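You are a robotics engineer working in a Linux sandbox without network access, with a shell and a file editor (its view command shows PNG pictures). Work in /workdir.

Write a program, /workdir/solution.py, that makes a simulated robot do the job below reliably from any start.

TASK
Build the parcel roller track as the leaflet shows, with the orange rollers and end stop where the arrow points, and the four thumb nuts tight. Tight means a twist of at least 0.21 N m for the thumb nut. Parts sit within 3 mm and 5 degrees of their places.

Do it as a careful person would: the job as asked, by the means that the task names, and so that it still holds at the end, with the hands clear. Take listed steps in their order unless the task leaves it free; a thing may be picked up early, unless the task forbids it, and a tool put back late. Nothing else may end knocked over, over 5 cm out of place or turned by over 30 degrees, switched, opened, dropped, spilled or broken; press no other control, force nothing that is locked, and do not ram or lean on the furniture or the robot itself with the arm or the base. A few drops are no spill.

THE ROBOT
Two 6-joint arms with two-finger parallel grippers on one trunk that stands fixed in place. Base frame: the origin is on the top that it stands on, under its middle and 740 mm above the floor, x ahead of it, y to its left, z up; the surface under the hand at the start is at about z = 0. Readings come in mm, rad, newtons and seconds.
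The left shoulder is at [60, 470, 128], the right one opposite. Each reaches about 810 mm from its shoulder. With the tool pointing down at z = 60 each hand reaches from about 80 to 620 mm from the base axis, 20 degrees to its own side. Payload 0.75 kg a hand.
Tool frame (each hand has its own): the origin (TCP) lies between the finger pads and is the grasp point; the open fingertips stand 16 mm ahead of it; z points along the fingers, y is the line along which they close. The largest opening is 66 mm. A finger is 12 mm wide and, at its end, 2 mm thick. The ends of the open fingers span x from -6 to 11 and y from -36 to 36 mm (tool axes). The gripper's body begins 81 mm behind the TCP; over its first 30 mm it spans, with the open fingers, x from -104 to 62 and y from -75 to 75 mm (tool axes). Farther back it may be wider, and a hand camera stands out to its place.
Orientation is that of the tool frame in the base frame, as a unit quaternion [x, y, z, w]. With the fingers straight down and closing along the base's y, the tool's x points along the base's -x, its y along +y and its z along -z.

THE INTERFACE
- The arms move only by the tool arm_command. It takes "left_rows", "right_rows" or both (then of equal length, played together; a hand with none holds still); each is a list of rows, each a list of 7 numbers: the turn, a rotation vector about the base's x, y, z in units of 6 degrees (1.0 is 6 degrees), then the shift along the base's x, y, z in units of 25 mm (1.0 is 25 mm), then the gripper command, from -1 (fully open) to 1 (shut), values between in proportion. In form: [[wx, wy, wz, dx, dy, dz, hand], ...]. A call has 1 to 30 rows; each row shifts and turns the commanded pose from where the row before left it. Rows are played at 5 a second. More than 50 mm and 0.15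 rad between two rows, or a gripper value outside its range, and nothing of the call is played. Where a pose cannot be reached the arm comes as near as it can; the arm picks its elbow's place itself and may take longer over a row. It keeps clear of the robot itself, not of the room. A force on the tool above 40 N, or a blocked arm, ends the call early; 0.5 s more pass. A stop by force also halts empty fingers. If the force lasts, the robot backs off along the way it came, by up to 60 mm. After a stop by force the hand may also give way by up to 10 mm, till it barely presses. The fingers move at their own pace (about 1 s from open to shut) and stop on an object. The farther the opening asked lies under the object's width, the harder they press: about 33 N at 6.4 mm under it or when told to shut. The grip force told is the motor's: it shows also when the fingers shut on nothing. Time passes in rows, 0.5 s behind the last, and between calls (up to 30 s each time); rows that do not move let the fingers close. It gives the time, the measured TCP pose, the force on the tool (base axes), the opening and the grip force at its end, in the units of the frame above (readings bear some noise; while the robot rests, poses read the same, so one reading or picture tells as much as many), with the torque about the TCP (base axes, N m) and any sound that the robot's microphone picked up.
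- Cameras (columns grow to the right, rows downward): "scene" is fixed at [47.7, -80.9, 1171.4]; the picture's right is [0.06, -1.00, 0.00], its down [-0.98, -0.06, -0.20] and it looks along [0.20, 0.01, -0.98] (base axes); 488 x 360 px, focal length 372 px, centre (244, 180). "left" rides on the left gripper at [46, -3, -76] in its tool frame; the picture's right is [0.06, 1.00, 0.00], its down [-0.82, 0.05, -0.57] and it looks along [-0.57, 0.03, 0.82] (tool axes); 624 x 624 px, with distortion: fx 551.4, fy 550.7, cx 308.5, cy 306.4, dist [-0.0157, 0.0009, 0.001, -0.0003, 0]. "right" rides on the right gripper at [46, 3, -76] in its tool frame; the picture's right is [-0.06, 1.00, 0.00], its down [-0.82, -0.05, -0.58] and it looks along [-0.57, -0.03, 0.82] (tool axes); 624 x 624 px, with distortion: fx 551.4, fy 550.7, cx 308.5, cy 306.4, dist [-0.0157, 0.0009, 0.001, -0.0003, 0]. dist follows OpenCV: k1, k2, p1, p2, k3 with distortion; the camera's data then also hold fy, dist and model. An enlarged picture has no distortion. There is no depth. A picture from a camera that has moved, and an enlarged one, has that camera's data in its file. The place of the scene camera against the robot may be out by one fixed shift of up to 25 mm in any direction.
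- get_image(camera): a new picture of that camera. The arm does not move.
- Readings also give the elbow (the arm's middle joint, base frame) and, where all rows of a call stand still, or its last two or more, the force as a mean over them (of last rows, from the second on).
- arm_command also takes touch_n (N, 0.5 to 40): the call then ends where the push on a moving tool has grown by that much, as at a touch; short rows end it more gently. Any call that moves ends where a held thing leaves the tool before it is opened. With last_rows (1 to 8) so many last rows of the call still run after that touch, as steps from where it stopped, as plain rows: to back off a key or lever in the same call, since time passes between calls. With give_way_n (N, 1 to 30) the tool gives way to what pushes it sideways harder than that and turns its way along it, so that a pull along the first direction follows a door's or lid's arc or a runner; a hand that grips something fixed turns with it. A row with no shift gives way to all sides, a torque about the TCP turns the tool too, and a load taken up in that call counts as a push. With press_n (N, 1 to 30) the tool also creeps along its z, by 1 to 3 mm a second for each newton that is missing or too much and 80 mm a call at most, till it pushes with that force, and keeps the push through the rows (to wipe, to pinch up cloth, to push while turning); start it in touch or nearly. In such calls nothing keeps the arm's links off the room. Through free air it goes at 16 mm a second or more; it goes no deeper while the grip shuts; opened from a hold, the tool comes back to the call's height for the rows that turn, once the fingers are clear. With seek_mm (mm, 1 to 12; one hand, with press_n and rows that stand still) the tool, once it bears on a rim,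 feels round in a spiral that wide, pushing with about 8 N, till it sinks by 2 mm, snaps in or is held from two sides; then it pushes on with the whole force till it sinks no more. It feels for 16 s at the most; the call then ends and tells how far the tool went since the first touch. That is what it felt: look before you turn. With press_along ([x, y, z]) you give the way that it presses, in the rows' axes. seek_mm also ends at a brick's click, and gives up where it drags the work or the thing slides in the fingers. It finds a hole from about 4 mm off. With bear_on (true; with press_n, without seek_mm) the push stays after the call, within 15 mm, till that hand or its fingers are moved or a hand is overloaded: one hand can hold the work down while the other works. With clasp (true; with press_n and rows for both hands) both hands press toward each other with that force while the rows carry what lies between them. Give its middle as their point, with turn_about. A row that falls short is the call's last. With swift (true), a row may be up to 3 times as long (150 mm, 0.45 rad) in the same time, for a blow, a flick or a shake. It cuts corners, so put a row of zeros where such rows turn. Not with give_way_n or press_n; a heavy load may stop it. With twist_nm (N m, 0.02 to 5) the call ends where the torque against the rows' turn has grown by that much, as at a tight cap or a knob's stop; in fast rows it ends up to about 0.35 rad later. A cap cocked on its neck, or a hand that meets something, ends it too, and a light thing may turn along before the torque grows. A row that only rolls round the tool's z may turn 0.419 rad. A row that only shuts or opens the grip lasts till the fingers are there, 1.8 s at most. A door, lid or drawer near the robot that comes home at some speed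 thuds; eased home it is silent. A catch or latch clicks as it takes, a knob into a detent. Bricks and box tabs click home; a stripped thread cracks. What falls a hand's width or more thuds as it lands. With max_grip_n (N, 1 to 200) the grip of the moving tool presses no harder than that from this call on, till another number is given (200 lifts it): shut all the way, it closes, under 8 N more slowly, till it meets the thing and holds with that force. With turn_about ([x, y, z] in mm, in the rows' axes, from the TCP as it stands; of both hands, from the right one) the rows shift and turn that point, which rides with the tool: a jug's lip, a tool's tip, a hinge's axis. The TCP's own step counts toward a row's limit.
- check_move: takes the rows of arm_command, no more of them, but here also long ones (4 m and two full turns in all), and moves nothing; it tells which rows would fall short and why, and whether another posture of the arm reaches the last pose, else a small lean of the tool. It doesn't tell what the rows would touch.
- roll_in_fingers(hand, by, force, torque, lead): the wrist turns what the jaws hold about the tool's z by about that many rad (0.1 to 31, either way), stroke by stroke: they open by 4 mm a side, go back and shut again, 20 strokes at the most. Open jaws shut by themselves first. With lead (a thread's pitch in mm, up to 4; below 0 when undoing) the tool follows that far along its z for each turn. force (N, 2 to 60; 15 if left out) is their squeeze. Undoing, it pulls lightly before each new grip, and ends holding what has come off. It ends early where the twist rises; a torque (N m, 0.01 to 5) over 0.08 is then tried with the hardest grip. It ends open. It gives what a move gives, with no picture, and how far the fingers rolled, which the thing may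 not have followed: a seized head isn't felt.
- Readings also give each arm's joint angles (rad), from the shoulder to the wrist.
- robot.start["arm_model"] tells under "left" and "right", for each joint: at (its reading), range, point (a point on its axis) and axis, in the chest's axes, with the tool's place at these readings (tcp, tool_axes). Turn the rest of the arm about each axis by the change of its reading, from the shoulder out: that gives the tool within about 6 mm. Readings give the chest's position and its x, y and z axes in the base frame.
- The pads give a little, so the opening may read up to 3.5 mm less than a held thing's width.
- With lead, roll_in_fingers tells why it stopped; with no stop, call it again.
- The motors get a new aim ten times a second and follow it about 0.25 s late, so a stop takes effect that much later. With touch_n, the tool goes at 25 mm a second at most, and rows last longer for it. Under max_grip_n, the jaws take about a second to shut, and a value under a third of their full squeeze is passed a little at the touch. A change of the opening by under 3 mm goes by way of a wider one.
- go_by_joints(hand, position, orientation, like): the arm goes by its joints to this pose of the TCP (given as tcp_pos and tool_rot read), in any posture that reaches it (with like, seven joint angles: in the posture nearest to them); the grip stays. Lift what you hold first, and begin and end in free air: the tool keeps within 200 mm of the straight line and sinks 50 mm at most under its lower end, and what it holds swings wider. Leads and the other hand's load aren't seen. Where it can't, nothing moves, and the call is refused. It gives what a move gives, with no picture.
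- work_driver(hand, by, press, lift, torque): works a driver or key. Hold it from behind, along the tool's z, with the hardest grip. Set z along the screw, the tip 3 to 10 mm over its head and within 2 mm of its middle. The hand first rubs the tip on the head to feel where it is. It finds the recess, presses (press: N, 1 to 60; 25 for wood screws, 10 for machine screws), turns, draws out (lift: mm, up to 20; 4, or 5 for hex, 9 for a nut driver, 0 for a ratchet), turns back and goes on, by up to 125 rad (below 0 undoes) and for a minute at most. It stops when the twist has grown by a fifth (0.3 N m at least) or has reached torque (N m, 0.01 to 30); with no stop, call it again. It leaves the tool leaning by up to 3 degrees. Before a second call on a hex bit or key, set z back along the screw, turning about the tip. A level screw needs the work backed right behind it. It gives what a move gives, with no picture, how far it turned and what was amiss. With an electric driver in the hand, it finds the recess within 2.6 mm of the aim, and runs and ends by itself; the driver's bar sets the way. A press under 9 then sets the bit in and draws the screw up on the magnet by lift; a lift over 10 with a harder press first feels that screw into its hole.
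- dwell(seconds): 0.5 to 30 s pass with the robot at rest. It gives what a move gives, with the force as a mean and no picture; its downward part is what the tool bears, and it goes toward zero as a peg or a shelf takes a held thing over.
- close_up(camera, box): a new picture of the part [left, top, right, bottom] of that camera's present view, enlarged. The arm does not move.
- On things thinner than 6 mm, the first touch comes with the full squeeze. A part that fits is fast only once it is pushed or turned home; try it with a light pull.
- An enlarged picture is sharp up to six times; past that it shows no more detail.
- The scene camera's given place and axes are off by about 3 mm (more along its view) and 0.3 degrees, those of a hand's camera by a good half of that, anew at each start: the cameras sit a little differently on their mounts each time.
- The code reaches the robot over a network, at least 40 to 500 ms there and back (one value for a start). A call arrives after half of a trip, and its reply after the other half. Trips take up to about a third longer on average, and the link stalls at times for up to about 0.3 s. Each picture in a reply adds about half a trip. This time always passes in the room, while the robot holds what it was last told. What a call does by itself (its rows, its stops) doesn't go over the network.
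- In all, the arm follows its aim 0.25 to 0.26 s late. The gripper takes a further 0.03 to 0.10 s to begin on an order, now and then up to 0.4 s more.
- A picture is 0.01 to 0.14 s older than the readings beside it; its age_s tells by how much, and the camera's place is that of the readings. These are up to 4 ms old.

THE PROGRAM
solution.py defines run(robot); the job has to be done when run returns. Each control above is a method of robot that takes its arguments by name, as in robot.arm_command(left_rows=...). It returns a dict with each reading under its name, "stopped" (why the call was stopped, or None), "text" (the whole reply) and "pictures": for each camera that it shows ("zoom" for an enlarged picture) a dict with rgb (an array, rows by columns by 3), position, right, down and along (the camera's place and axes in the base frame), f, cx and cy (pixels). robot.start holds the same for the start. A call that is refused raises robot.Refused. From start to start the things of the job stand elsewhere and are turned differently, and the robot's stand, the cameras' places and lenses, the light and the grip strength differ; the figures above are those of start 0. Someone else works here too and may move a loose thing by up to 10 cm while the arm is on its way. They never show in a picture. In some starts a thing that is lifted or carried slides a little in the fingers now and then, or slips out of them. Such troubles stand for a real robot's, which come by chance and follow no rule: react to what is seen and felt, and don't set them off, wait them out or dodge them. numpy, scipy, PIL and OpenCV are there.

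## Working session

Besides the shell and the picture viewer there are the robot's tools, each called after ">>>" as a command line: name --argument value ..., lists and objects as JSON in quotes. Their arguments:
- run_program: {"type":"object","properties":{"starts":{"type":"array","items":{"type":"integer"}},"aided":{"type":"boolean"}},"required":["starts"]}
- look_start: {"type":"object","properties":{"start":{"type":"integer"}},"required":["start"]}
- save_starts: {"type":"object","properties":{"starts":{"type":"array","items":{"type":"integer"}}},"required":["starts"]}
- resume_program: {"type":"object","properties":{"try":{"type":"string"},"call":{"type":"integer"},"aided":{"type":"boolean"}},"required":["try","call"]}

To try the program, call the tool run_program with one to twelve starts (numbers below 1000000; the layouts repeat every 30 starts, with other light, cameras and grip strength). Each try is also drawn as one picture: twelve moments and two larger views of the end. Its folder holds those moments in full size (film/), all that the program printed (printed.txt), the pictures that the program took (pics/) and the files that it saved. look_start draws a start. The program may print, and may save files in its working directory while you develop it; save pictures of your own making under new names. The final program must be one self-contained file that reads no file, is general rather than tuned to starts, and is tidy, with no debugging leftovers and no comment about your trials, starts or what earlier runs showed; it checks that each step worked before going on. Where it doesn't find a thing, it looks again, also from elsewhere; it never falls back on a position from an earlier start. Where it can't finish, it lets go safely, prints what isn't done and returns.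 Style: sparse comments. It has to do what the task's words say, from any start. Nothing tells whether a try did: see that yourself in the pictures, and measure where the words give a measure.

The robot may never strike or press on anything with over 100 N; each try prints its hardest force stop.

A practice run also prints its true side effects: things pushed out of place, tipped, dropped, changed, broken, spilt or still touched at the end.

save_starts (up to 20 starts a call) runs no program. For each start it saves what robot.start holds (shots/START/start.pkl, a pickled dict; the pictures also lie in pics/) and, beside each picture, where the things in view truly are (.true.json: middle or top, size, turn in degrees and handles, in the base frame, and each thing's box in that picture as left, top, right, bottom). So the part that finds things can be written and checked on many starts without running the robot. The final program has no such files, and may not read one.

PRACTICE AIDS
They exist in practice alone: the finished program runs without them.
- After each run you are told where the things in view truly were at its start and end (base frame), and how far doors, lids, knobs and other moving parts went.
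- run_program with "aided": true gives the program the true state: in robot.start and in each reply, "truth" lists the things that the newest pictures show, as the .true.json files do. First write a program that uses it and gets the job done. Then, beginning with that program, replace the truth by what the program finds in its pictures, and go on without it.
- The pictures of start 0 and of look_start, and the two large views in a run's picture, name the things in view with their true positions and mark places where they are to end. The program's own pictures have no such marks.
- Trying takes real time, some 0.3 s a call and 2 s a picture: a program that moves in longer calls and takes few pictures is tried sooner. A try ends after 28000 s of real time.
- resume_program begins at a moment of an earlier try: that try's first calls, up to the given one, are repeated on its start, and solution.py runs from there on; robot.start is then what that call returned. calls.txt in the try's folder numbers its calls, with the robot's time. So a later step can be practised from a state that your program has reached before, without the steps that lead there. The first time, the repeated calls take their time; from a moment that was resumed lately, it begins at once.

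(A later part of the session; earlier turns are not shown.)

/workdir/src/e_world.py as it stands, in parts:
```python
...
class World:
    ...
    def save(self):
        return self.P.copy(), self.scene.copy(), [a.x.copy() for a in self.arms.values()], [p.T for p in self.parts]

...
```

```bash
cd /workdir; cat src/i_job.py | sed -n 330,670p
```

```text
            return move.end
        x = move.goal[0, 3]
        a, b = sorted((apply(p.T, [x * np.sign(p.T[0, 0]), 0, 0]) for p in self.world.of('rail')), key=lambda X: X[1])
        return flat(*(a + b)[:2] / 2, 0, np.arctan2(a[0] - b[0], b[1] - a[1])) @ shift(-x) @ move.end

    def target(self, z):
        """The tool pose that holds the part right over its place, at height z."""
        world, move = self.world, self.move
        return world.where(world.bed) @ shift(z=z - move.end[2, 3]) @ self.seat(move) @ inv(move.part.T)

    def heights(self):
        """How high the two ends of the held part are."""
        part = self.move.part
        return apply(self.world.where(part), key_points(part.kind)[:2])[:, 2]

    def watch(self, touched=False):
        arm, part = self.move.arm, self.move.part
        if touched:
            self.world.blur(self.world.bed, doubt(.7, 0, 0, .003))
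        X = np.vstack([key_points(part.kind) + d for d in 45 * np.r_[np.eye(3), -np.eye(3)]])
        self.follow(self.look_together(arm, apply(self.world.where(part), X)), part)

    def enter(self, arm, part):
        """Brings the held part onto the studs or into the notches."""
        entry = entry_height(part.kind)

        def settle(z, tolerance, tries=8, aside=np.eye(4)):
            self.settle(arm, aside @ self.target(entry + z), apply(part.T, key_points(part.kind)), tolerance, tries)

        self.site = self.target(self.move.end[2, 3])
        above = arm.solve(self.target(entry + HOVER))
        self.clear_for(arm, np.array([above, arm.solve(self.site)]), part.shape.size)
        self.travel(arm, above)
        self.glide(arm, self.target(entry + HOVER - 6))
        self.post_watcher(arm, part)
        for aside in [shift(*d) for d in (1.6 * DITHER[:5] if part.kind == 'nut' else .8 * DITHER)]:
            self.world.jostle()
            settle(9, 1.5)
            for _ in range(4):
                self.watch()
                if self.miss(arm, self.target(self.heights().mean()), apply(part.T, key_points(part.kind))) < 2.5:
                    break
                settle(8, 1.)
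            if (self.move.grasp.T @ part.T)[2, 2] < np.cos((7 if part.kind == 'nut' else 14) * DEG):
                raise Trouble('the %s is askew in the fingers' % NAMES[part.kind])
            settle(5.5, 1.2, 3, aside)
            settle(2.5, .7, 7, aside)
            if part.kind == 'nut':
                if self.start_thread(arm):
                    return
            else:
                self.glide(arm, aside @ self.target(entry - 7), 3, touching=True)
                self.watch(touched=True)
                if self.heights().max() < entry - 3.5 and np.ptp(self.heights()) < 4.5:
                    return
            self.rise(arm, entry + 12 - self.heights().min())
        raise Trouble('the %s does not go in' % NAMES[part.kind])

    def pass_step(self, arm, part):
        """Lowers the held part over the step of the studs; where it catches, it is stirred round."""
        for radius in 0, 1.3, 2, 1.6, 2.6:
            self.glide(arm, self.target(STUD_STEP + 2.5), 3, touching=True)
            if radius:
                self.stir(arm, self.target(STUD_STEP - 5), radius)
            else:
                self.glide(arm, self.target(STUD_STEP - 5), 2, touching=True)
            self.watch(touched=True)
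            if self.heights().max() < STUD_STEP - 1.3:
                return
        raise Trouble('the %s does not go down' % NAMES[part.kind])

    def lower(self, arm, part):
        bottom = self.move.end[2, 3]
        for _ in range(3):
            z = self.heights().mean()
            for z in [*np.linspace(z, bottom + 3, max(0, int((z - bottom + 5) / 9)) + 1)[1:], bottom + .3, bottom - .3, bottom - 1.5]:
                if self.heights().mean() < bottom + 1.2:
                    return
                self.glide(arm, self.target(z), 5, touching=True)
                if self.heights().mean() > z + 6:
                    break
            if self.heights().mean() < bottom + 1.2:
                return
            self.rise(arm, 2)
            self.watch(touched=True)
        raise Trouble('the %s does not go down' % NAMES[part.kind])

    def release(self, arm, holder, T):
        part = arm.held
        self.grip(arm, self.move.grasp.width + PLACE_GAP)
        self.world.put(part, T, holder, doubt(1, .5, .5 / part.shape.size, 1 / part.shape.size))
        arm.held = None

    def place(self, move):
        world, arm, part = self.world, move.arm, move.part
        if arm.held:
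            self.enter(arm, part)
            if part.kind not in ROLLERS + ('nut',):
                self.pass_step(arm, part)
            if part.kind != 'nut':
                self.lower(arm, part)
            self.leave(move)
        if part.kind == 'nut':
            self.fasten(move)
        self.rise(arm, max(entry_height(part.kind) + HOVER - 5 - part.seat[2, 3], 30))
        self.grip(arm, 66)
        self.confirm(arm, part)
        part.goal, self.move, self.site = move.goal, None, None

    def leave(self, move):
        """Lets go of a part in its place; a nut is still at the top of its thread."""
        world, part = self.world, move.part
        part.seat = self.seat(move)
        z = np.clip(world.where(part)[2, 3], STUD_TOP - 3.5, STUD_TOP - 2) if part.kind == 'nut' else part.seat[2, 3]
        self.release(move.arm, world.bed, shift(z=z - part.seat[2, 3]) @ world.where(world.bed) @ part.seat)

    def confirm(self, arm, part):
        """Looks whether a part that was just let go sits in its place."""
        world = self.world
        world.jostle()
        for distances in None, (230, 280), (330, 380):
            if distances:
                self.aim_at(world.where(part)[:3, 3], distances, arm)
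            if part.kind == 'nut':
                world.blur(part, doubt(0, 1.5, 0, 0))
            if self.review(self.look(arm), part):
                break
        else:
            part.lost = part.kind != 'nut'
            raise Trouble('the %s is not to be seen in its place' % NAMES[part.kind])
        if part.off_seat() > 2.8:
            raise Trouble('the %s does not sit in its place' % NAMES[part.kind])

    def set_down(self, move):
        """Lays the held part on the table."""
        world, arm, part = self.world, move.arm, move.part
        T = self.site = move.end @ move.grasp.T
        above = arm.solve(arm.within_reach(shift(z=LIFT) @ T))
        self.clear_for(arm, above[None], part.shape.size)
        self.travel(arm, above)
        self.glide(arm, shift(z=33) @ T)
        world.track([self.look(arm)], part)
        slid = apply(T @ part.T, part.shape.middle) - apply(move.end, part.shape.middle)
        T = shift(-slid[0], -slid[1], max(-slid[2], -1)) @ T
        for z in 12, 4:
            self.glide(arm, shift(z=z) @ T, 6, touching=True)
        for z in 0, -1, -2:
            if arm.tool()[2, 3] > T[2, 3] + .7:
                self.glide(arm, shift(z=z) @ T, 4, touching=True)
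        self.release(arm, None, move.end)
        world.lay(part, move.end)
        self.move = self.site = None
        self.rise(arm, 0, LIFT - 8)
        self.grip(arm, 66)
        if part.askew and part.kind in BEAMS or not self.review(self.look(arm), part):
            world.lose(part)

    # ------------------------------------------------------------ the nuts

    def start_thread(self, arm):
        """Sets the held nut on the stud and turns it; tells whether it then holds against a light pull."""
        self.send(arm, np.zeros((8, 6)), press_n=3)
        nut = pose(R=arm.drive.command[:3, :3]) @ arm.held.T
        self.send(arm, [np.r_[-nut[:3, 2] * .13 / (6 * DEG), 0, 0, 0]] * 16, press_n=3, turn_about=nut[:3, 3].tolist())
        z = self.world.where(arm.held)[2, 3]
        self.send(arm, np.zeros((7, 6)), press_n=4, press_along=nut[:3, 2].tolist())
        return self.world.where(arm.held)[2, 3] < min(z + 2.5, STUD_TOP + .5)

    def fasten(self, move):
        """Runs a started nut down, stroke by stroke, and tightens it."""
        world, arm, nut = self.world, move.arm, move.part
        wide = move.grasp.width + 10

        def posture(height, roll=None):
            a = arm.solve(world.where(world.bed) @ shift(z=height) @ nut.seat @ move.grasp.T)
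            return a if roll is None else np.r_[a[:5], roll]

        rolls = np.arange(*arm.limits[:, 5], .1)
        fingers, rest = Space(world, arm, nut).clearance(np.array([posture(0, r) for r in rolls]), wide)
        blocked, middle = rolls[(fingers < .5) | (rest < 6)], posture(0)[5] + 1.2
        first = max(blocked[blocked < middle - 1], default=rolls[0]) + .15
        last = min(blocked[blocked > middle + 1], default=rolls[-1]) - .15
        seated, axis = False, np.array([[0, 0, 12.]])
        if norm((arm.tool() - world.where(nut))[:2, 3]) > 8:
            self.clear_for(arm, posture(35)[None])
            self.travel(arm, posture(35))
        for _ in range(30):
            height = max(0, (nut.T - nut.seat)[2, 3])
            self.grip(arm, wide)
            self.glide(arm, arm.tool(posture(height + 18, arm.a[5])))
            self.roll(arm, first - arm.a[5])
            self.settle(arm, arm.tool(posture(height + 13, first)), axis, 1.8, 4)
            self.settle(arm, arm.tool(posture(height, first)), axis, .8, 5)
            if seated and self.tighten(arm, last - first):
                nut.T = shift(z=-min(height, 1)) @ nut.T
                self.grip(arm, wide)
                return
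            if not seated:
                self.grip(arm, move.grasp.width - 3)
                stopped = self.roll(arm, last - first, twist_nm=.1)
            if arm.width < move.grasp.width - 5:
                nut.lost = True
                raise Trouble('the nut is not on its stud')
            drop = PITCH * (arm.a[5] - first) / (2 * PI)
            nut.T = shift(z=-min(drop, height)) @ nut.T
            seated = not seated and stopped or height - drop < -.3
        raise Trouble('a nut does not get tight')

    def tighten(self, arm, room):
        """Turns the nut slowly with the hardest grip; tells whether the twist got high enough."""
        self.grip(arm, 0)
        if not self.roll(arm, min(room - .4, 1.5), .025, twist_nm=.2):
            return False
        twists = []
        while len(twists) < 12 and max(twists, default=0) < FIRM:
            self.roll(arm, .02)
            twists.append(arm.twist)
        return max(twists) > TIGHT + .08

    # ------------------------------------------------------------ the order of work

    def free_hands(self):
        """After a mishap: notes what the hands still hold, and lifts them clear."""
        move = self.move
        for arm in self.arms:
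            part = arm.held
            if part and arm.width < move.grasp.width - 6:
                self.site = None
                if part.kind == 'nut' and move.goal is not None and norm((arm.tool() - self.target(STUD_TOP))[:3, 3]) < 5:
                    self.leave(move)
                else:
                    self.abandon(arm)
            if not arm.held and arm.squeeze > -.9:
                self.grip(arm, min(arm.width + 10, 66) if arm.width > 5 else 20)
                self.rise(arm, 0, 35, 7, touching=True)
            self.withdraw(arm)
            if not arm.held:
                self.grip(arm, 66)

    def recover(self):
        """Chooses how to go on: with the same move, with a fresh grasp, or by looking for the part."""
        self.free_hands()
        if self.site is not None:
            self.world.shunned.append(self.site)
        move, self.site = self.move, None
        if move and move.arm.held:
            self.failures += not self.bed_astray
            if self.failures > (move.goal is not None and move.part.kind != 'nut'):
                self.move = Planner(self.world, move.part.kind, move).instead(move, self.open_goals(move.part.kind)) or move
                move.part.upset()
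        elif move and not (move.part.kind == 'nut' and move.part.holder is self.world.bed and not move.part.lost):
            self.move = None

    def step(self, kind):
        if self.bed_astray:
            self.relocate()
        if self.move is None:
            self.search(kind)
            goals = self.open_goals(kind)
            if not goals:
                return
            try:
                move = Planner(self.world, kind).next_move(goals)
            except Trouble:
                for part in self.world.of(kind):
                    if part.goal is None:
                        self.verify(part)
                raise
            self.pick(move)
        while self.move.after:
            self.hand_over(self.move)
        if self.move.goal is None:
            self.set_down(self.move)
        else:
            self.place(self.move)

    def open_goals(self, kind):
        return [g for g in GOALS[kind] if not any(p.goal is g for p in self.world.of(kind))]

    def build(self):
        for kind in GOALS:
            steps, upset = 0, False
            while self.open_goals(kind):
                steps += 1
                if steps > 10 + 4 * COUNT[kind]:
                    raise Trouble('the %ss do not get into place' % NAMES[kind])
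                try:
                    if upset:
                        self.recover()
                    upset = False
                    self.step(kind)
                except Trouble as trouble:
                    upset = True
                    print('Trying again:', trouble)

    def put_back(self):
        self.free_hands()
        if self.move and self.move.arm.held:
            self.move = Planner(self.world, self.move.part.kind, self.move).instead(self.move, []) or self.move
            if self.move.goal is None and not self.move.after:
                self.set_down(self.move)

    def let_go(self):
        """Lowers what a hand still holds until it rests on something."""
        for arm in self.arms:
            if arm.held:
                self.send(arm, [[0, 0, 0, 0, 0, -.1]] * max(1, int(self.world.lowest(arm.held) / 2.5)), touch_n=10)
                self.abandon(arm)
                self.withdraw(arm)

    def inspect(self):
        """Looks at the track from one side after another, until each of its parts has been seen in its place."""
        world, views = self.world, []
        unseen = world.built()[1:]
        while unseen and len(views) < 8:
            views.append(self.look_at(world.where(unseen[0] if views else world.bed)[:3, 3], (300, 360, 420), views))
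            world.jostle()
            result = world.observe(views[-1])
            unseen = [p for p in unseen if result.get(p, (0, 0))[1] < .2 or p.off_seat() > 3]
        for part in unseen:
            part.goal = None

    def finish(self):
        """Puts down what is still held, looks the work over and clears the hands away; gives the parts not in place."""
        for action in self.put_back, self.let_go, self.inspect, self.park:
            try:
                action()
            except Trouble as trouble:
                print('While clearing away:', trouble)
        return [NAMES[p.kind] for p in self.world.parts[1:] if p.goal is None]


def run(robot):
    job = Job(robot)
    try:
        job.survey()
        job.build()
    except Trouble as trouble:
        print('Giving up:', trouble)
    left = job.finish()
    print('Not done: ' + ', '.join(left) if left else 'Done: the track is built and its nuts are tight.')
```

>>> run_program --starts '[204,205,206,207]'

```text
start 204: the program ran to its end; ended at 1871 s after 1080 calls; force stops 0; side effects: none; picture: runs/055_start204/film.png
truly, at the start (base frame, mm): track bed middle [188.0, 32.0, 39.0], turned -108.0 degrees; notched rail middle [388.0, 250.0, 15.0], turned -1.0 degrees; guide bar middle [389.0, 297.0, 8.0], turned -4.0 degrees; spacer middle [438.0, -3.0, 6.0], turned 111.0 degrees; notched rail middle [256.0, -196.0, 15.0], turned -10.0 degrees; guide bar middle [314.0, -277.0, 8.0], turned 0.0 degrees; spacer middle [456.0, -130.0, 6.0], turned 31.0 degrees; end stop middle [483.0, 62.0, 12.0], turned -1.0 degrees; steel roller middle [257.0, 400.0, 24.0], turned 0.0 degrees; steel roller middle [257.0, -380.0, 24.0], turned 0.0 degrees; steel roller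 middle [369.0, 400.0, 24.0], turned 0.0 degrees; steel roller middle [371.0, -380.0, 24.0], turned 0.0 degrees; steel roller middle [425.0, 400.0, 24.0], turned 0.0 degrees; brake roller middle [315.0, 400.0, 24.0], turned 0.0 degrees; brake roller middle [313.0, -380.0, 24.0], turned 0.0 degrees; thumb nut middle [402.0, 85.0, 8.0], turned -127.0 degrees
truly, at the end (base frame, mm): track bed middle [188.0, 33.0, 39.0], turned -107.0 degrees; notched rail middle [131.0, 51.0, 26.0], turned -108.0 degrees; guide bar middle [130.0, 50.0, 49.0], turned -107.0 degrees; spacer middle [173.0, 186.0, 63.0], turned 49.0 degrees; notched rail middle [246.0, 15.0, 26.0], turned 73.0 degrees; guide bar middle [246.0, 15.0, 49.0], turned 72.0 degrees; end stop middle [146.0, -104.0, 69.0], turned 72.0 degrees; steel roller middle [219.0, 137.0, 33.0], turned 73.0 degrees; steel roller middle [186.0, 34.0, 33.0], turned 72.0 degrees; steel roller middle [197.0, 68.0, 33.0], turned 72.0 degrees; steel roller middle [175.0, 0.0, 33.0], turned 72.0 degrees; steel roller middle [208.0, 103.0, 33.0], turned 72.0 degrees; brake roller middle [164.0, -35.0, 33.0], turned 72.0 degrees; brake roller middle [154.0, -69.0, 33.0], turned -108.0 degrees; thumb nut middle [173.0, 186.0, 76.0], turned -44.0 degrees; thumb nut middle [88.0, -85.0, 76.0], turned -175.0 degrees
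Trying again: the guide bar is not where it was
Done: the track is built and its nuts are tight.

start 205: the program ran to its end; ended at 1575 s after 1072 calls; force stops 0; side effects: none; picture: runs/055_start205/film.png
truly, at the start (base frame, mm): track bed middle [301.0, 10.0, 39.0], turned -90.0 degrees; notched rail middle [97.0, 40.0, 15.0], turned -101.0 degrees; guide bar middle [416.0, 300.0, 8.0], turned -2.0 degrees; spacer middle [405.0, -69.0, 6.0], turned 71.0 degrees; notched rail middle [352.0, -256.0, 15.0], turned 11.0 degrees; guide bar middle [222.0, -194.0, 8.0], turned 0.0 degrees; spacer middle [333.0, 246.0, 6.0], turned -18.0 degrees; end stop middle [472.0, -47.0, 12.0], turned 20.0 degrees; steel roller middle [257.0, 400.0, 24.0], turned 0.0 degrees; steel roller middle [257.0, -380.0, 24.0], turned 0.0 degrees; steel roller middle [369.0, 400.0, 24.0], turned 0.0 degrees; steel roller middle [371.0, -380.0, 24.0], turned 0.0 degrees; steel roller middle [425.0, 400.0, 24.0], turned 0.0 degrees; brake roller middle [315.0, 400.0, 24.0], turned 0.0 degrees; brake roller middle [313.0, -380.0, 24.0], turned 0.0 degrees; thumb nut middle [458.0, 65.0, 8.0], turned -163.0 degrees
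truly, at the end (base frame, mm): track bed middle [301.0, 11.0, 39.0], turned -90.0 degrees; notched rail middle [360.0, 11.0, 26.0], turned -90.0 degrees; guide bar middle [361.0, 10.0, 49.0], turned 90.0 degrees; spacer middle [241.0, 152.0, 63.0], turned 5.0 degrees; notched rail middle [242.0, 10.0, 26.0], turned 90.0 degrees; guide bar middle [242.0, 11.0, 49.0], turned 90.0 degrees; spacer middle [360.0, 152.0, 63.0], turned -65.0 degrees; end stop middle [301.0, -131.0, 69.0], turned -89.0 degrees; steel roller middle [302.0, 47.0, 33.0], turned 90.0 degrees; steel roller middle [301.0, -25.0, 33.0], turned -89.0 degrees; steel roller middle [300.0, 119.0, 33.0], turned 90.0 degrees; steel roller middle [300.0, 10.0, 33.0], turned -90.0 degrees; steel roller middle [301.0, 82.0, 33.0], turned 90.0 degrees; brake roller middle [301.0, -61.0, 33.0], turned 91.0 degrees; brake roller middle [302.0, -97.0, 33.0], turned -90.0 degrees; thumb nut middle [240.0, 152.0, 76.0], turned 24.0 degrees
Done: the track is built and its nuts are tight.

start 206: the program ran to its end; ended at 2010 s after 1179 calls; force stops 0; side effects: none; picture: runs/055_start206/film.png
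truly, at the start (base frame, mm): track bed middle [264.0, 43.0, 39.0], turned -92.0 degrees; notched rail middle [132.0, 66.0, 15.0], turned -87.0 degrees; guide bar middle [361.0, 320.0, 8.0], turned 1.0 degrees; spacer middle [257.0, 271.0, 6.0], turned -114.0 degrees; notched rail middle [295.0, -155.0, 15.0], turned 2.0 degrees; guide bar middle [414.0, -222.0, 8.0], turned -2.0 degrees; spacer middle [476.0, -296.0, 6.0], turned -83.0 degrees; end stop middle [439.0, 104.0, 12.0], turned -7.0 degrees; steel roller middle [207.0, 450.0, 24.0], turned 0.0 degrees; steel roller middle [207.0, -330.0, 24.0], turned 0.0 degrees; steel roller middle [319.0, 450.0, 24.0], turned 0.0 degrees; steel roller middle [321.0, -330.0, 24.0], turned 0.0 degrees; steel roller middle [375.0, 450.0, 24.0], turned 0.0 degrees; brake roller middle [265.0, 450.0, 24.0], turned 0.0 degrees; brake roller middle [263.0, -330.0, 24.0], turned 0.0 degrees; thumb nut middle [387.0, 114.0, 8.0], turned -178.0 degrees
truly, at the end (base frame, mm): track bed middle [264.0, 43.0, 39.0], turned -92.0 degrees; notched rail middle [324.0, 42.0, 26.0], turned -92.0 degrees; guide bar middle [323.0, 42.0, 49.0], turned 89.0 degrees; spacer middle [327.0, 183.0, 63.0], turned -129.0 degrees; notched rail middle [205.0, 45.0, 26.0], turned 89.0 degrees; guide bar middle [204.0, 45.0, 49.0], turned 89.0 degrees; end stop middle [260.0, -98.0, 69.0], turned -92.0 degrees; steel roller middle [265.0, 152.0, 33.0], turned 88.0 degrees; steel roller middle [262.0, 44.0, 33.0], turned -92.0 degrees; steel roller middle [264.0, 79.0, 33.0], turned 88.0 degrees; steel roller middle [262.0, 8.0, 33.0], turned -92.0 degrees; steel roller middle [265.0, 116.0, 33.0], turned 88.0 degrees; brake roller middle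 [261.0, -29.0, 33.0], turned 88.0 degrees; brake roller middle [260.0, -64.0, 33.0], turned -91.0 degrees; thumb nut middle [208.0, 187.0, 76.0], turned -24.0 degrees; thumb nut middle [328.0, 184.0, 76.0], turned -86.0 degrees
Done: the track is built and its nuts are tight.

start 207: the program ran to its end; ended at 1457 s after 1070 calls; force stops 0; side effects: none; picture: runs/055_start207/film.png
truly, at the start (base frame, mm): track bed middle [217.0, 11.0, 39.0], turned -54.0 degrees; notched rail middle [333.0, 241.0, 15.0], turned 1.0 degrees; guide bar middle [376.0, 291.0, 8.0], turned 1.0 degrees; spacer middle [413.0, -56.0, 6.0], turned -55.0 degrees; notched rail middle [336.0, -199.0, 15.0], turned 1.0 degrees; guide bar middle [532.0, -247.0, 8.0], turned 178.0 degrees; spacer middle [492.0, 147.0, 6.0], turned 30.0 degrees; end stop middle [482.0, 23.0, 12.0], turned 1.0 degrees; steel roller middle [257.0, 400.0, 24.0], turned 0.0 degrees; steel roller middle [257.0, -380.0, 24.0], turned 0.0 degrees; steel roller middle [369.0, 400.0, 24.0], turned 0.0 degrees; steel roller middle [371.0, -380.0, 24.0], turned 0.0 degrees; steel roller middle [425.0, 400.0, 24.0], turned 0.0 degrees; brake roller middle [315.0, 400.0, 24.0], turned 0.0 degrees; brake roller middle [313.0, -380.0, 24.0], turned 0.0 degrees; thumb nut middle [406.0, 148.0, 8.0], turned -83.0 degrees
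truly, at the end (base frame, mm): track bed middle [217.0, 10.0, 39.0], turned -55.0 degrees; notched rail middle [266.0, 44.0, 26.0], turned -54.0 degrees; guide bar middle [266.0, 45.0, 49.0], turned -54.0 degrees; spacer middle [85.0, 91.0, 63.0], turned -79.0 degrees; notched rail middle [168.0, -26.0, 26.0], turned 125.0 degrees; guide bar middle [167.0, -25.0, 49.0], turned 126.0 degrees; spacer middle [183.0, 161.0, 63.0], turned 36.0 degrees; end stop middle [299.0, -106.0, 69.0], turned -54.0 degrees; steel roller middle [177.0, 68.0, 33.0], turned -54.0 degrees; steel roller middle [240.0, -18.0, 33.0], turned -54.0 degrees; steel roller middle [155.0, 97.0, 33.0], turned -54.0 degrees; steel roller middle [218.0, 10.0, 33.0], turned -55.0 degrees; steel roller middle [196.0, 38.0, 33.0], turned -54.0 degrees; brake roller middle [259.0, -50.0, 33.0], turned 126.0 degrees; brake roller middle [280.0, -79.0, 33.0], turned -55.0 degrees; thumb nut middle [183.0, 160.0, 76.0], turned -4.0 degrees
Done: the track is built and its nuts are tight.
```

```bash
cd /workdir; ls runs/055_start204 runs/055_start204/film; cat runs/055_start204/printed.txt; grep -c . runs/055_start204/calls.txt; tail -5 runs/055_start204/calls.txt | cut -c1-250
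```

```text
runs/055_start204:
calls.txt
film
film.png
pics
printed.txt
solution.py

runs/055_start204/film:
00_0s.png
01_49s.png
02_126s.png
03_182s.png
04_290s.png
05_557s.png
06_643s.png
07_827s.png
08_1018s.png
09_1253s.png
10_1719s.png
11_1871s.png
Trying again: the guide bar is not where it was
Done: the track is built and its nuts are tight.
1080
1076 1855.8 s arm_command
1077 1860.3 s arm_command
1078 1860.7 s get_image
1079 1867.3 s arm_command
1080 1871.0 s arm_command
```

View /workdir/runs/055_start204/film.png

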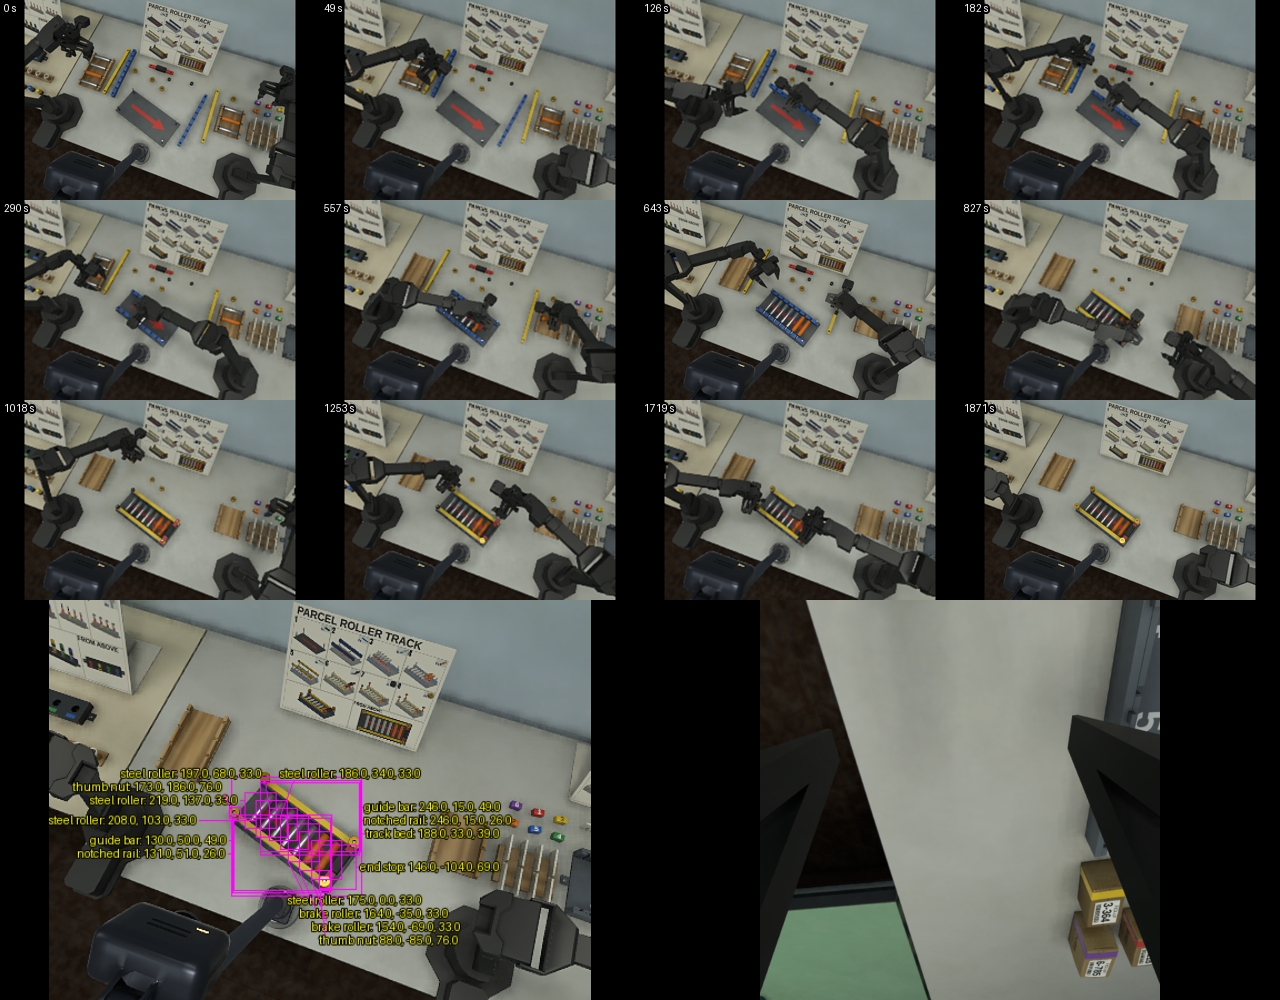

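>>> run_program --starts '[208,209,210,211,212,213]'

```text
start 208: the program ran to its end; ended at 1760 s after 1030 calls; force stops 1, the hardest at 40 N; side effects: none; picture: runs/056_start208/film.png
truly, at the start (base frame, mm): track bed middle [186.0, -28.0, 39.0], turned 88.0 degrees; notched rail middle [346.0, 242.0, 15.0], turned -8.0 degrees; guide bar middle [312.0, 175.0, 8.0], turned -5.0 degrees; spacer middle [309.0, 8.0, 6.0], turned 8.0 degrees; notched rail middle [354.0, -220.0, 15.0], turned -2.0 degrees; guide bar middle [453.0, -284.0, 8.0], turned -2.0 degrees; spacer middle [341.0, -114.0, 6.0], turned -11.0 degrees; end stop middle [490.0, -6.0, 12.0], turned 10.0 degrees; steel roller middle [257.0, 400.0, 24.0], turned 0.0 degrees; steel roller middle [257.0, -380.0, 24.0], turned 0.0 degrees; steel roller middle [369.0, 400.0, 24.0], turned 0.0 degrees; steel roller middle [371.0, -380.0, 24.0], turned 0.0 degrees; steel roller middle [425.0, 400.0, 24.0], turned 0.0 degrees; brake roller middle [315.0, 400.0, 24.0], turned 0.0 degrees; brake roller middle [313.0, -380.0, 24.0], turned 0.0 degrees; thumb nut middle [556.0, 314.0, 8.0], turned 92.0 degrees
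truly, at the end (base frame, mm): track bed middle [186.0, -28.0, 39.0], turned 88.0 degrees; notched rail middle [127.0, -27.0, 26.0], turned -92.0 degrees; guide bar middle [247.0, -31.0, 49.0], turned -92.0 degrees; spacer middle [240.0, -173.0, 63.0], turned 35.0 degrees; notched rail middle [245.0, -31.0, 26.0], turned 88.0 degrees; guide bar middle [126.0, -26.0, 49.0], turned 88.0 degrees; end stop middle [191.0, 114.0, 69.0], turned 88.0 degrees; steel roller middle [184.0, -65.0, 33.0], turned 88.0 degrees; steel roller middle [182.0, -137.0, 33.0], turned -92.0 degrees; steel roller middle [187.0, 7.0, 33.0], turned 88.0 degrees; steel roller middle [183.0, -100.0, 33.0], turned -92.0 degrees; steel roller middle [185.0, -28.0, 33.0], turned 88.0 degrees; brake roller middle [189.0, 79.0, 33.0], turned 88.0 degrees; brake roller middle [188.0, 43.0, 33.0], turned -92.0 degrees; thumb nut middle [132.0, 116.0, 76.0], turned 121.0 degrees; thumb nut middle [251.0, 111.0, 76.0], turned 107.0 degrees
Done: the track is built and its nuts are tight.

start 209: the program ran to its end; ended at 1941 s after 1347 calls; force stops 0; side effects: none; picture: runs/056_start209/film.png
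truly, at the start (base frame, mm): track bed middle [229.0, 86.0, 39.0], turned -86.0 degrees; notched rail middle [330.0, 295.0, 15.0], turned 1.0 degrees; guide bar middle [268.0, 348.0, 8.0], turned -1.0 degrees; spacer middle [422.0, -34.0, 6.0], turned -60.0 degrees; notched rail middle [307.0, -130.0, 15.0], turned -1.0 degrees; guide bar middle [255.0, -239.0, 8.0], turned -1.0 degrees; spacer middle [351.0, 54.0, 6.0], turned -136.0 degrees; end stop middle [446.0, 97.0, 12.0], turned -4.0 degrees; steel roller middle [207.0, 450.0, 24.0], turned 0.0 degrees; steel roller middle [207.0, -330.0, 24.0], turned 0.0 degrees; steel roller middle [319.0, 450.0, 24.0], turned 0.0 degrees; steel roller middle [321.0, -330.0, 24.0], turned 0.0 degrees; steel roller middle [375.0, 450.0, 24.0], turned 0.0 degrees; brake roller middle [265.0, 450.0, 24.0], turned 0.0 degrees; brake roller middle [263.0, -330.0, 24.0], turned 0.0 degrees; thumb nut middle [430.0, 222.0, 8.0], turned 161.0 degrees
truly, at the end (base frame, mm): track bed middle [229.0, 86.0, 39.0], turned -86.0 degrees; notched rail middle [289.0, 90.0, 26.0], turned -86.0 degrees; guide bar middle [288.0, 90.0, 49.0], turned -86.0 degrees; notched rail middle [170.0, 82.0, 26.0], turned 94.0 degrees; guide bar middle [170.0, 81.0, 49.0], turned 94.0 degrees; spacer middle [159.0, 223.0, 63.0], turned -149.0 degrees; end stop middle [240.0, -56.0, 69.0], turned 94.0 degrees; steel roller middle [227.0, 121.0, 33.0], turned 94.0 degrees; steel roller middle [230.0, 50.0, 33.0], turned -86.0 degrees; steel roller middle [221.0, 194.0, 33.0], turned 94.0 degrees; steel roller middle [228.0, 87.0, 33.0], turned 94.0 degrees; steel roller middle [224.0, 157.0, 33.0], turned 94.0 degrees; brake roller middle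 [233.0, 15.0, 33.0], turned 94.0 degrees; brake roller middle [236.0, -22.0, 33.0], turned -86.0 degrees; thumb nut middle [159.0, 223.0, 76.0], turned -168.0 degrees; thumb nut middle [180.0, -60.0, 76.0], turned 89.0 degrees
Trying again: the steel roller does not go down
Trying again: the right arm stopped in row 1 (left hand): the held thing left the tool; the commanded pose is now the measured one
Trying again: the right arm stopped in row 4 (left hand): the held thing left the tool; the commanded pose is now the measured one
Done: the track is built and its nuts are tight.

start 210: the program ran to its end; ended at 1626 s after 1016 calls; force stops 0; side effects: none; picture: runs/056_start210/film.png
truly, at the start (base frame, mm): track bed middle [218.0, 5.0, 39.0], turned 80.0 degrees; notched rail middle [306.0, 244.0, 15.0], turned 179.0 degrees; guide bar middle [355.0, 298.0, 8.0], turned 4.0 degrees; notched rail middle [329.0, -208.0, 15.0], turned -7.0 degrees; guide bar middle [381.0, -270.0, 8.0], turned 0.0 degrees; spacer middle [486.0, -307.0, 6.0], turned -76.0 degrees; end stop middle [464.0, 29.0, 12.0], turned 14.0 degrees; steel roller middle [257.0, 400.0, 24.0], turned 0.0 degrees; steel roller middle [257.0, -380.0, 24.0], turned 0.0 degrees; steel roller middle [369.0, 400.0, 24.0], turned 0.0 degrees; steel roller middle [371.0, -380.0, 24.0], turned 0.0 degrees; steel roller middle [425.0, 400.0, 24.0], turned 0.0 degrees; brake roller middle [315.0, 400.0, 24.0], turned 0.0 degrees; brake roller middle [313.0, -380.0, 24.0], turned 0.0 degrees; thumb nut middle [493.0, 162.0, 8.0], turned -49.0 degrees; thumb nut middle [397.0, 158.0, 8.0], turned -150.0 degrees
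truly, at the end (base frame, mm): track bed middle [217.0, 6.0, 39.0], turned 80.0 degrees; notched rail middle [159.0, 17.0, 26.0], turned 80.0 degrees; guide bar middle [159.0, 16.0, 49.0], turned -100.0 degrees; notched rail middle [276.0, -4.0, 26.0], turned 80.0 degrees; guide bar middle [277.0, -4.0, 49.0], turned 80.0 degrees; spacer middle [134.0, -123.0, 63.0], turned -11.0 degrees; end stop middle [241.0, 147.0, 69.0], turned 80.0 degrees; steel roller middle [219.0, 7.0, 33.0], turned 80.0 degrees; steel roller middle [200.0, -101.0, 33.0], turned -100.0 degrees; steel roller middle [225.0, 42.0, 33.0], turned 80.0 degrees; steel roller middle [206.0, -65.0, 33.0], turned -100.0 degrees; steel roller middle [213.0, -29.0, 33.0], turned 80.0 degrees; brake roller middle [237.0, 113.0, 33.0], turned 80.0 degrees; brake roller middle [231.0, 77.0, 33.0], turned -100.0 degrees; thumb nut middle [301.0, 135.0, 76.0], turned 50.0 degrees; thumb nut middle [183.0, 156.0, 76.0], turned -105.0 degrees
Done: the track is built and its nuts are tight.

start 211: the program ran to its end; ended at 1589 s after 1022 calls; force stops 0; side effects: none; picture: runs/056_start211/film.png
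truly, at the start (base frame, mm): track bed middle [204.0, 79.0, 39.0], turned -96.0 degrees; notched rail middle [320.0, 287.0, 15.0], turned 2.0 degrees; guide bar middle [474.0, 500.0, 8.0], turned 83.0 degrees; spacer middle [386.0, 140.0, 6.0], turned 113.0 degrees; notched rail middle [322.0, -174.0, 15.0], turned -1.0 degrees; guide bar middle [248.0, -228.0, 8.0], turned 4.0 degrees; end stop middle [432.0, 83.0, 12.0], turned 0.0 degrees; steel roller middle [207.0, 450.0, 24.0], turned 0.0 degrees; steel roller middle [207.0, -330.0, 24.0], turned 0.0 degrees; steel roller middle [319.0, 450.0, 24.0], turned 0.0 degrees; steel roller middle [321.0, -330.0, 24.0], turned 0.0 degrees; steel roller middle [375.0, 450.0, 24.0], turned 0.0 degrees; brake roller middle [265.0, 450.0, 24.0], turned 0.0 degrees; brake roller middle [263.0, -330.0, 24.0], turned 0.0 degrees; thumb nut middle [358.0, 49.0, 8.0], turned -74.0 degrees; thumb nut middle [366.0, 209.0, 8.0], turned -141.0 degrees
truly, at the end (base frame, mm): track bed middle [204.0, 79.0, 39.0], turned -96.0 degrees; notched rail middle [264.0, 73.0, 26.0], turned -96.0 degrees; guide bar middle [264.0, 72.0, 49.0], turned -96.0 degrees; spacer middle [159.0, 226.0, 63.0], turned 62.0 degrees; notched rail middle [145.0, 85.0, 26.0], turned 84.0 degrees; guide bar middle [145.0, 86.0, 49.0], turned 84.0 degrees; spacer middle [279.0, 213.0, 63.0], turned -46.0 degrees; end stop middle [190.0, -63.0, 69.0], turned 84.0 degrees; steel roller middle [216.0, 187.0, 33.0], turned 84.0 degrees; steel roller middle [205.0, 79.0, 33.0], turned -96.0 degrees; steel roller middle [212.0, 150.0, 33.0], turned 84.0 degrees; steel roller middle [202.0, 44.0, 33.0], turned -96.0 degrees; steel roller middle [208.0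, 115.0, 33.0], turned 84.0 degrees; brake roller middle [198.0, 7.0, 33.0], turned 84.0 degrees; brake roller middle [193.0, -29.0, 33.0], turned -96.0 degrees; thumb nut middle [159.0, 226.0, 76.0], turned 16.0 degrees
Done: the track is built and its nuts are tight.

start 212: the program ran to its end; ended at 1494 s after 1032 calls; force stops 0; side effects: none; picture: runs/056_start212/film.png
truly, at the start (base frame, mm): track bed middle [194.0, 13.0, 39.0], turned 98.0 degrees; notched rail middle [302.0, 223.0, 15.0], turned 3.0 degrees; guide bar middle [249.0, 285.0, 8.0], turned -179.0 degrees; spacer middle [503.0, 190.0, 6.0], turned -90.0 degrees; notched rail middle [423.0, -226.0, 15.0], turned -3.0 degrees; guide bar middle [381.0, -270.0, 8.0], turned 0.0 degrees; spacer middle [422.0, -134.0, 6.0], turned 160.0 degrees; end stop middle [481.0, -22.0, 12.0], turned 7.0 degrees; steel roller middle [257.0, 400.0, 24.0], turned 0.0 degrees; steel roller middle [257.0, -380.0, 24.0], turned 0.0 degrees; steel roller middle [369.0, 400.0, 24.0], turned 0.0 degrees; steel roller middle [371.0, -380.0, 24.0], turned 0.0 degrees; steel roller middle [425.0, 400.0, 24.0], turned 0.0 degrees; brake roller middle [315.0, 400.0, 24.0], turned 0.0 degrees; brake roller middle [313.0, -380.0, 24.0], turned 0.0 degrees; thumb nut middle [563.0, 451.0, 8.0], turned 1.0 degrees
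truly, at the end (base frame, mm): track bed middle [194.0, 13.0, 39.0], turned 98.0 degrees; notched rail middle [252.0, 23.0, 26.0], turned -82.0 degrees; guide bar middle [253.0, 21.0, 49.0], turned 98.0 degrees; spacer middle [155.0, -135.0, 63.0], turned 172.0 degrees; notched rail middle [135.0, 4.0, 26.0], turned 98.0 degrees; guide bar middle [135.0, 4.0, 49.0], turned 98.0 degrees; end stop middle [173.0, 154.0, 69.0], turned 98.0 degrees; steel roller middle [195.0, 14.0, 33.0], turned 99.0 degrees; steel roller middle [210.0, -93.0, 33.0], turned -81.0 degrees; steel roller middle [200.0, -22.0, 33.0], turned 99.0 degrees; steel roller middle [205.0, -57.0, 33.0], turned 99.0 degrees; steel roller middle [190.0, 50.0, 33.0], turned 99.0 degrees; brake roller middle [179.0, 120.0, 33.0], turned 98.0 degrees; brake roller middle [184.0, 85.0, 33.0], turned -81.0 degrees; thumb nut middle [114.0, 145.0, 76.0], turned 38.0 degrees; thumb nut middle [233.0, 162.0, 76.0], turned 163.0 degrees
Trying again: the steel roller is not where it was
Done: the track is built and its nuts are tight.

start 213: the program ran to its end; ended at 2000 s after 1257 calls; force stops 0; side effects: none; picture: runs/056_start213/film.png
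truly, at the start (base frame, mm): track bed middle [224.0, 5.0, 39.0], turned 96.0 degrees; notched rail middle [381.0, 254.0, 15.0], turned -1.0 degrees; guide bar middle [354.0, 305.0, 8.0], turned -2.0 degrees; spacer middle [427.0, -114.0, 6.0], turned 64.0 degrees; notched rail middle [347.0, -227.0, 15.0], turned 2.0 degrees; guide bar middle [328.0, -278.0, 8.0], turned 5.0 degrees; spacer middle [397.0, 40.0, 6.0], turned 45.0 degrees; end stop middle [487.0, -15.0, 12.0], turned -6.0 degrees; steel roller middle [257.0, 400.0, 24.0], turned 0.0 degrees; steel roller middle [257.0, -380.0, 24.0], turned 0.0 degrees; steel roller middle [369.0, 400.0, 24.0], turned 0.0 degrees; steel roller middle [371.0, -380.0, 24.0], turned 0.0 degrees; steel roller middle [425.0, 400.0, 24.0], turned 0.0 degrees; brake roller middle [315.0, 400.0, 24.0], turned 0.0 degrees; brake roller middle [313.0, -380.0, 24.0], turned 0.0 degrees; thumb nut middle [541.0, 384.0, 8.0], turned 8.0 degrees
truly, at the end (base frame, mm): track bed middle [224.0, 6.0, 39.0], turned 96.0 degrees; notched rail middle [283.0, 13.0, 26.0], turned -84.0 degrees; guide bar middle [283.0, 12.0, 49.0], turned -84.0 degrees; spacer middle [181.0, -142.0, 63.0], turned 118.0 degrees; notched rail middle [165.0, -1.0, 26.0], turned 96.0 degrees; guide bar middle [165.0, 0.0, 49.0], turned 96.0 degrees; end stop middle [208.0, 148.0, 69.0], turned 96.0 degrees; steel roller middle [220.0, 42.0, 33.0], turned 96.0 degrees; steel roller middle [236.0, -102.0, 33.0], turned -84.0 degrees; steel roller middle [228.0, -30.0, 33.0], turned 96.0 degrees; steel roller middle [232.0, -66.0, 33.0], turned -83.0 degrees; steel roller middle [224.0, 5.0, 33.0], turned 96.0 degrees; brake roller middle [211.0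, 113.0, 33.0], turned 96.0 degrees; brake roller middle [217.0, 78.0, 33.0], turned -84.0 degrees; thumb nut middle [149.0, 140.0, 76.0], turned 36.0 degrees; thumb nut middle [268.0, 154.0, 76.0], turned -65.0 degrees
Trying again: the thumb nut does not go in
Trying again: the thumb nut does not go in
Done: the track is built and its nuts are tight.
```

```bash
cd /workdir; for d in runs/055_start20[4-7] runs/056_start2*; do cmp $d/solution.py solution.py; echo $d $(ls $d/pics/*.png | wc -l) $(ls $d/pics/*.png | sort -t/ -k4 -n | tail -5 | xargs -n1 basename); done; ls runs/056_start208/pics | tail -6; grep -vE "^[0-9]+ [0-9.]+ s (arm_command|get_image|close_up)$" runs/056_start208/calls.txt | head
```

```text
runs/055_start204 216 1051_zoom.png 1052_left.png 1131_left.png 1138_left.png 1141_left.png
runs/055_start205 214 1114_left.png 1121_left.png 1125_right.png 1128_left.png 1131_left.png
runs/055_start206 228 1147_zoom.png 1148_right.png 1227_right.png 1235_left.png 1239_right.png
runs/055_start207 204 1025_left.png 1111_left.png 1118_left.png 1122_right.png 1125_left.png
runs/056_start208 195 997_zoom.png 998_right.png 1078_right.png 1084_right.png 1087_right.png
runs/056_start209 288 1314_left.png 1393_left.png 1399_left.png 1403_left.png 1406_left.png
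runs/056_start210 209 1060_left.png 1064_right.png 1067_right.png 1070_right.png 1073_right.png
runs/056_start211 196 985_left.png 1065_left.png 1072_left.png 1075_left.png 1078_left.png
runs/056_start212 216 994_right.png 1072_right.png 1080_left.png 1083_left.png 1086_right.png
runs/056_start213 249 1220_right.png 1304_right.png 1312_left.png 1315_left.png 1318_right.png
995_right.json
995_right.png
997_zoom.json
997_zoom.png
998_right.json
998_right.png
```

View /workdir/runs/056_start209/film.png

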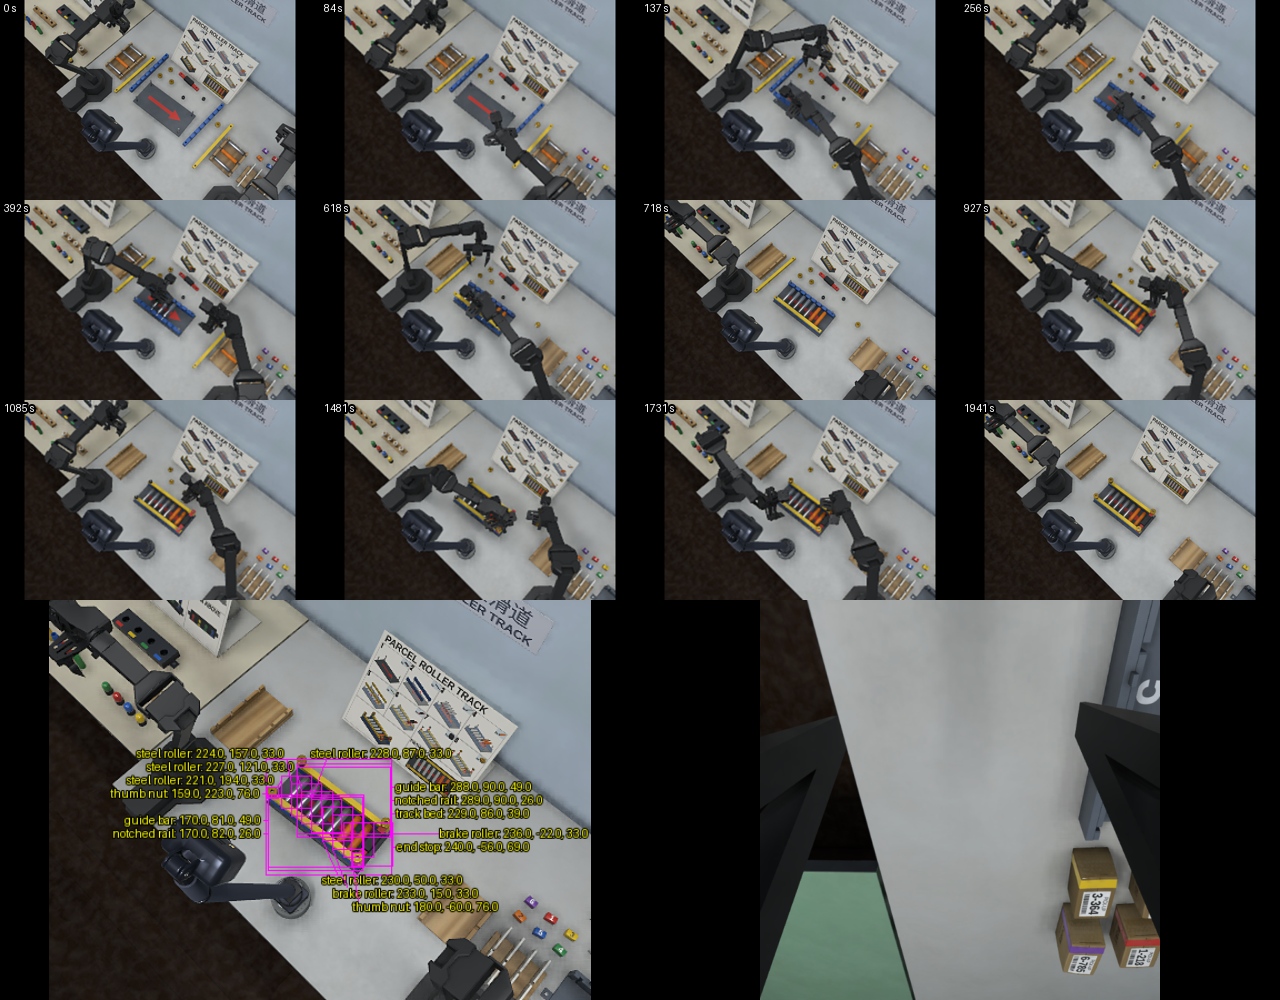

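```bash
cd /workdir; cat > dev/endsheet.py <<'E'
import glob,os,sys
from PIL import Image,ImageDraw
runs=sorted(glob.glob('runs/055_start*')+glob.glob('runs/056_start*'))
for part,rs in enumerate((runs[:4],runs[4:7],runs[7:])):
    S=Image.new('RGB',(4*440,len(rs)*440))
    for i,d in enumerate(rs):
        ps=sorted([p for p in glob.glob(d+'/pics/*.png') if 'left' in p or 'right' in p],key=lambda p:int(os.path.basename(p).split('_')[0]))[-4:]
        for j,p in enumerate(ps):
            im=Image.open(p).convert('RGB').resize((440,440),Image.LANCZOS)
            ImageDraw.Draw(im).text((4,4),d[-3:]+' '+os.path.basename(p),fill=(255,0,255))
            S.paste(im,(j*440,i*440))
    S.save('dev/end_%d.png'%part)
E
python3 dev/endsheet.py
```

```text
(no output)
```

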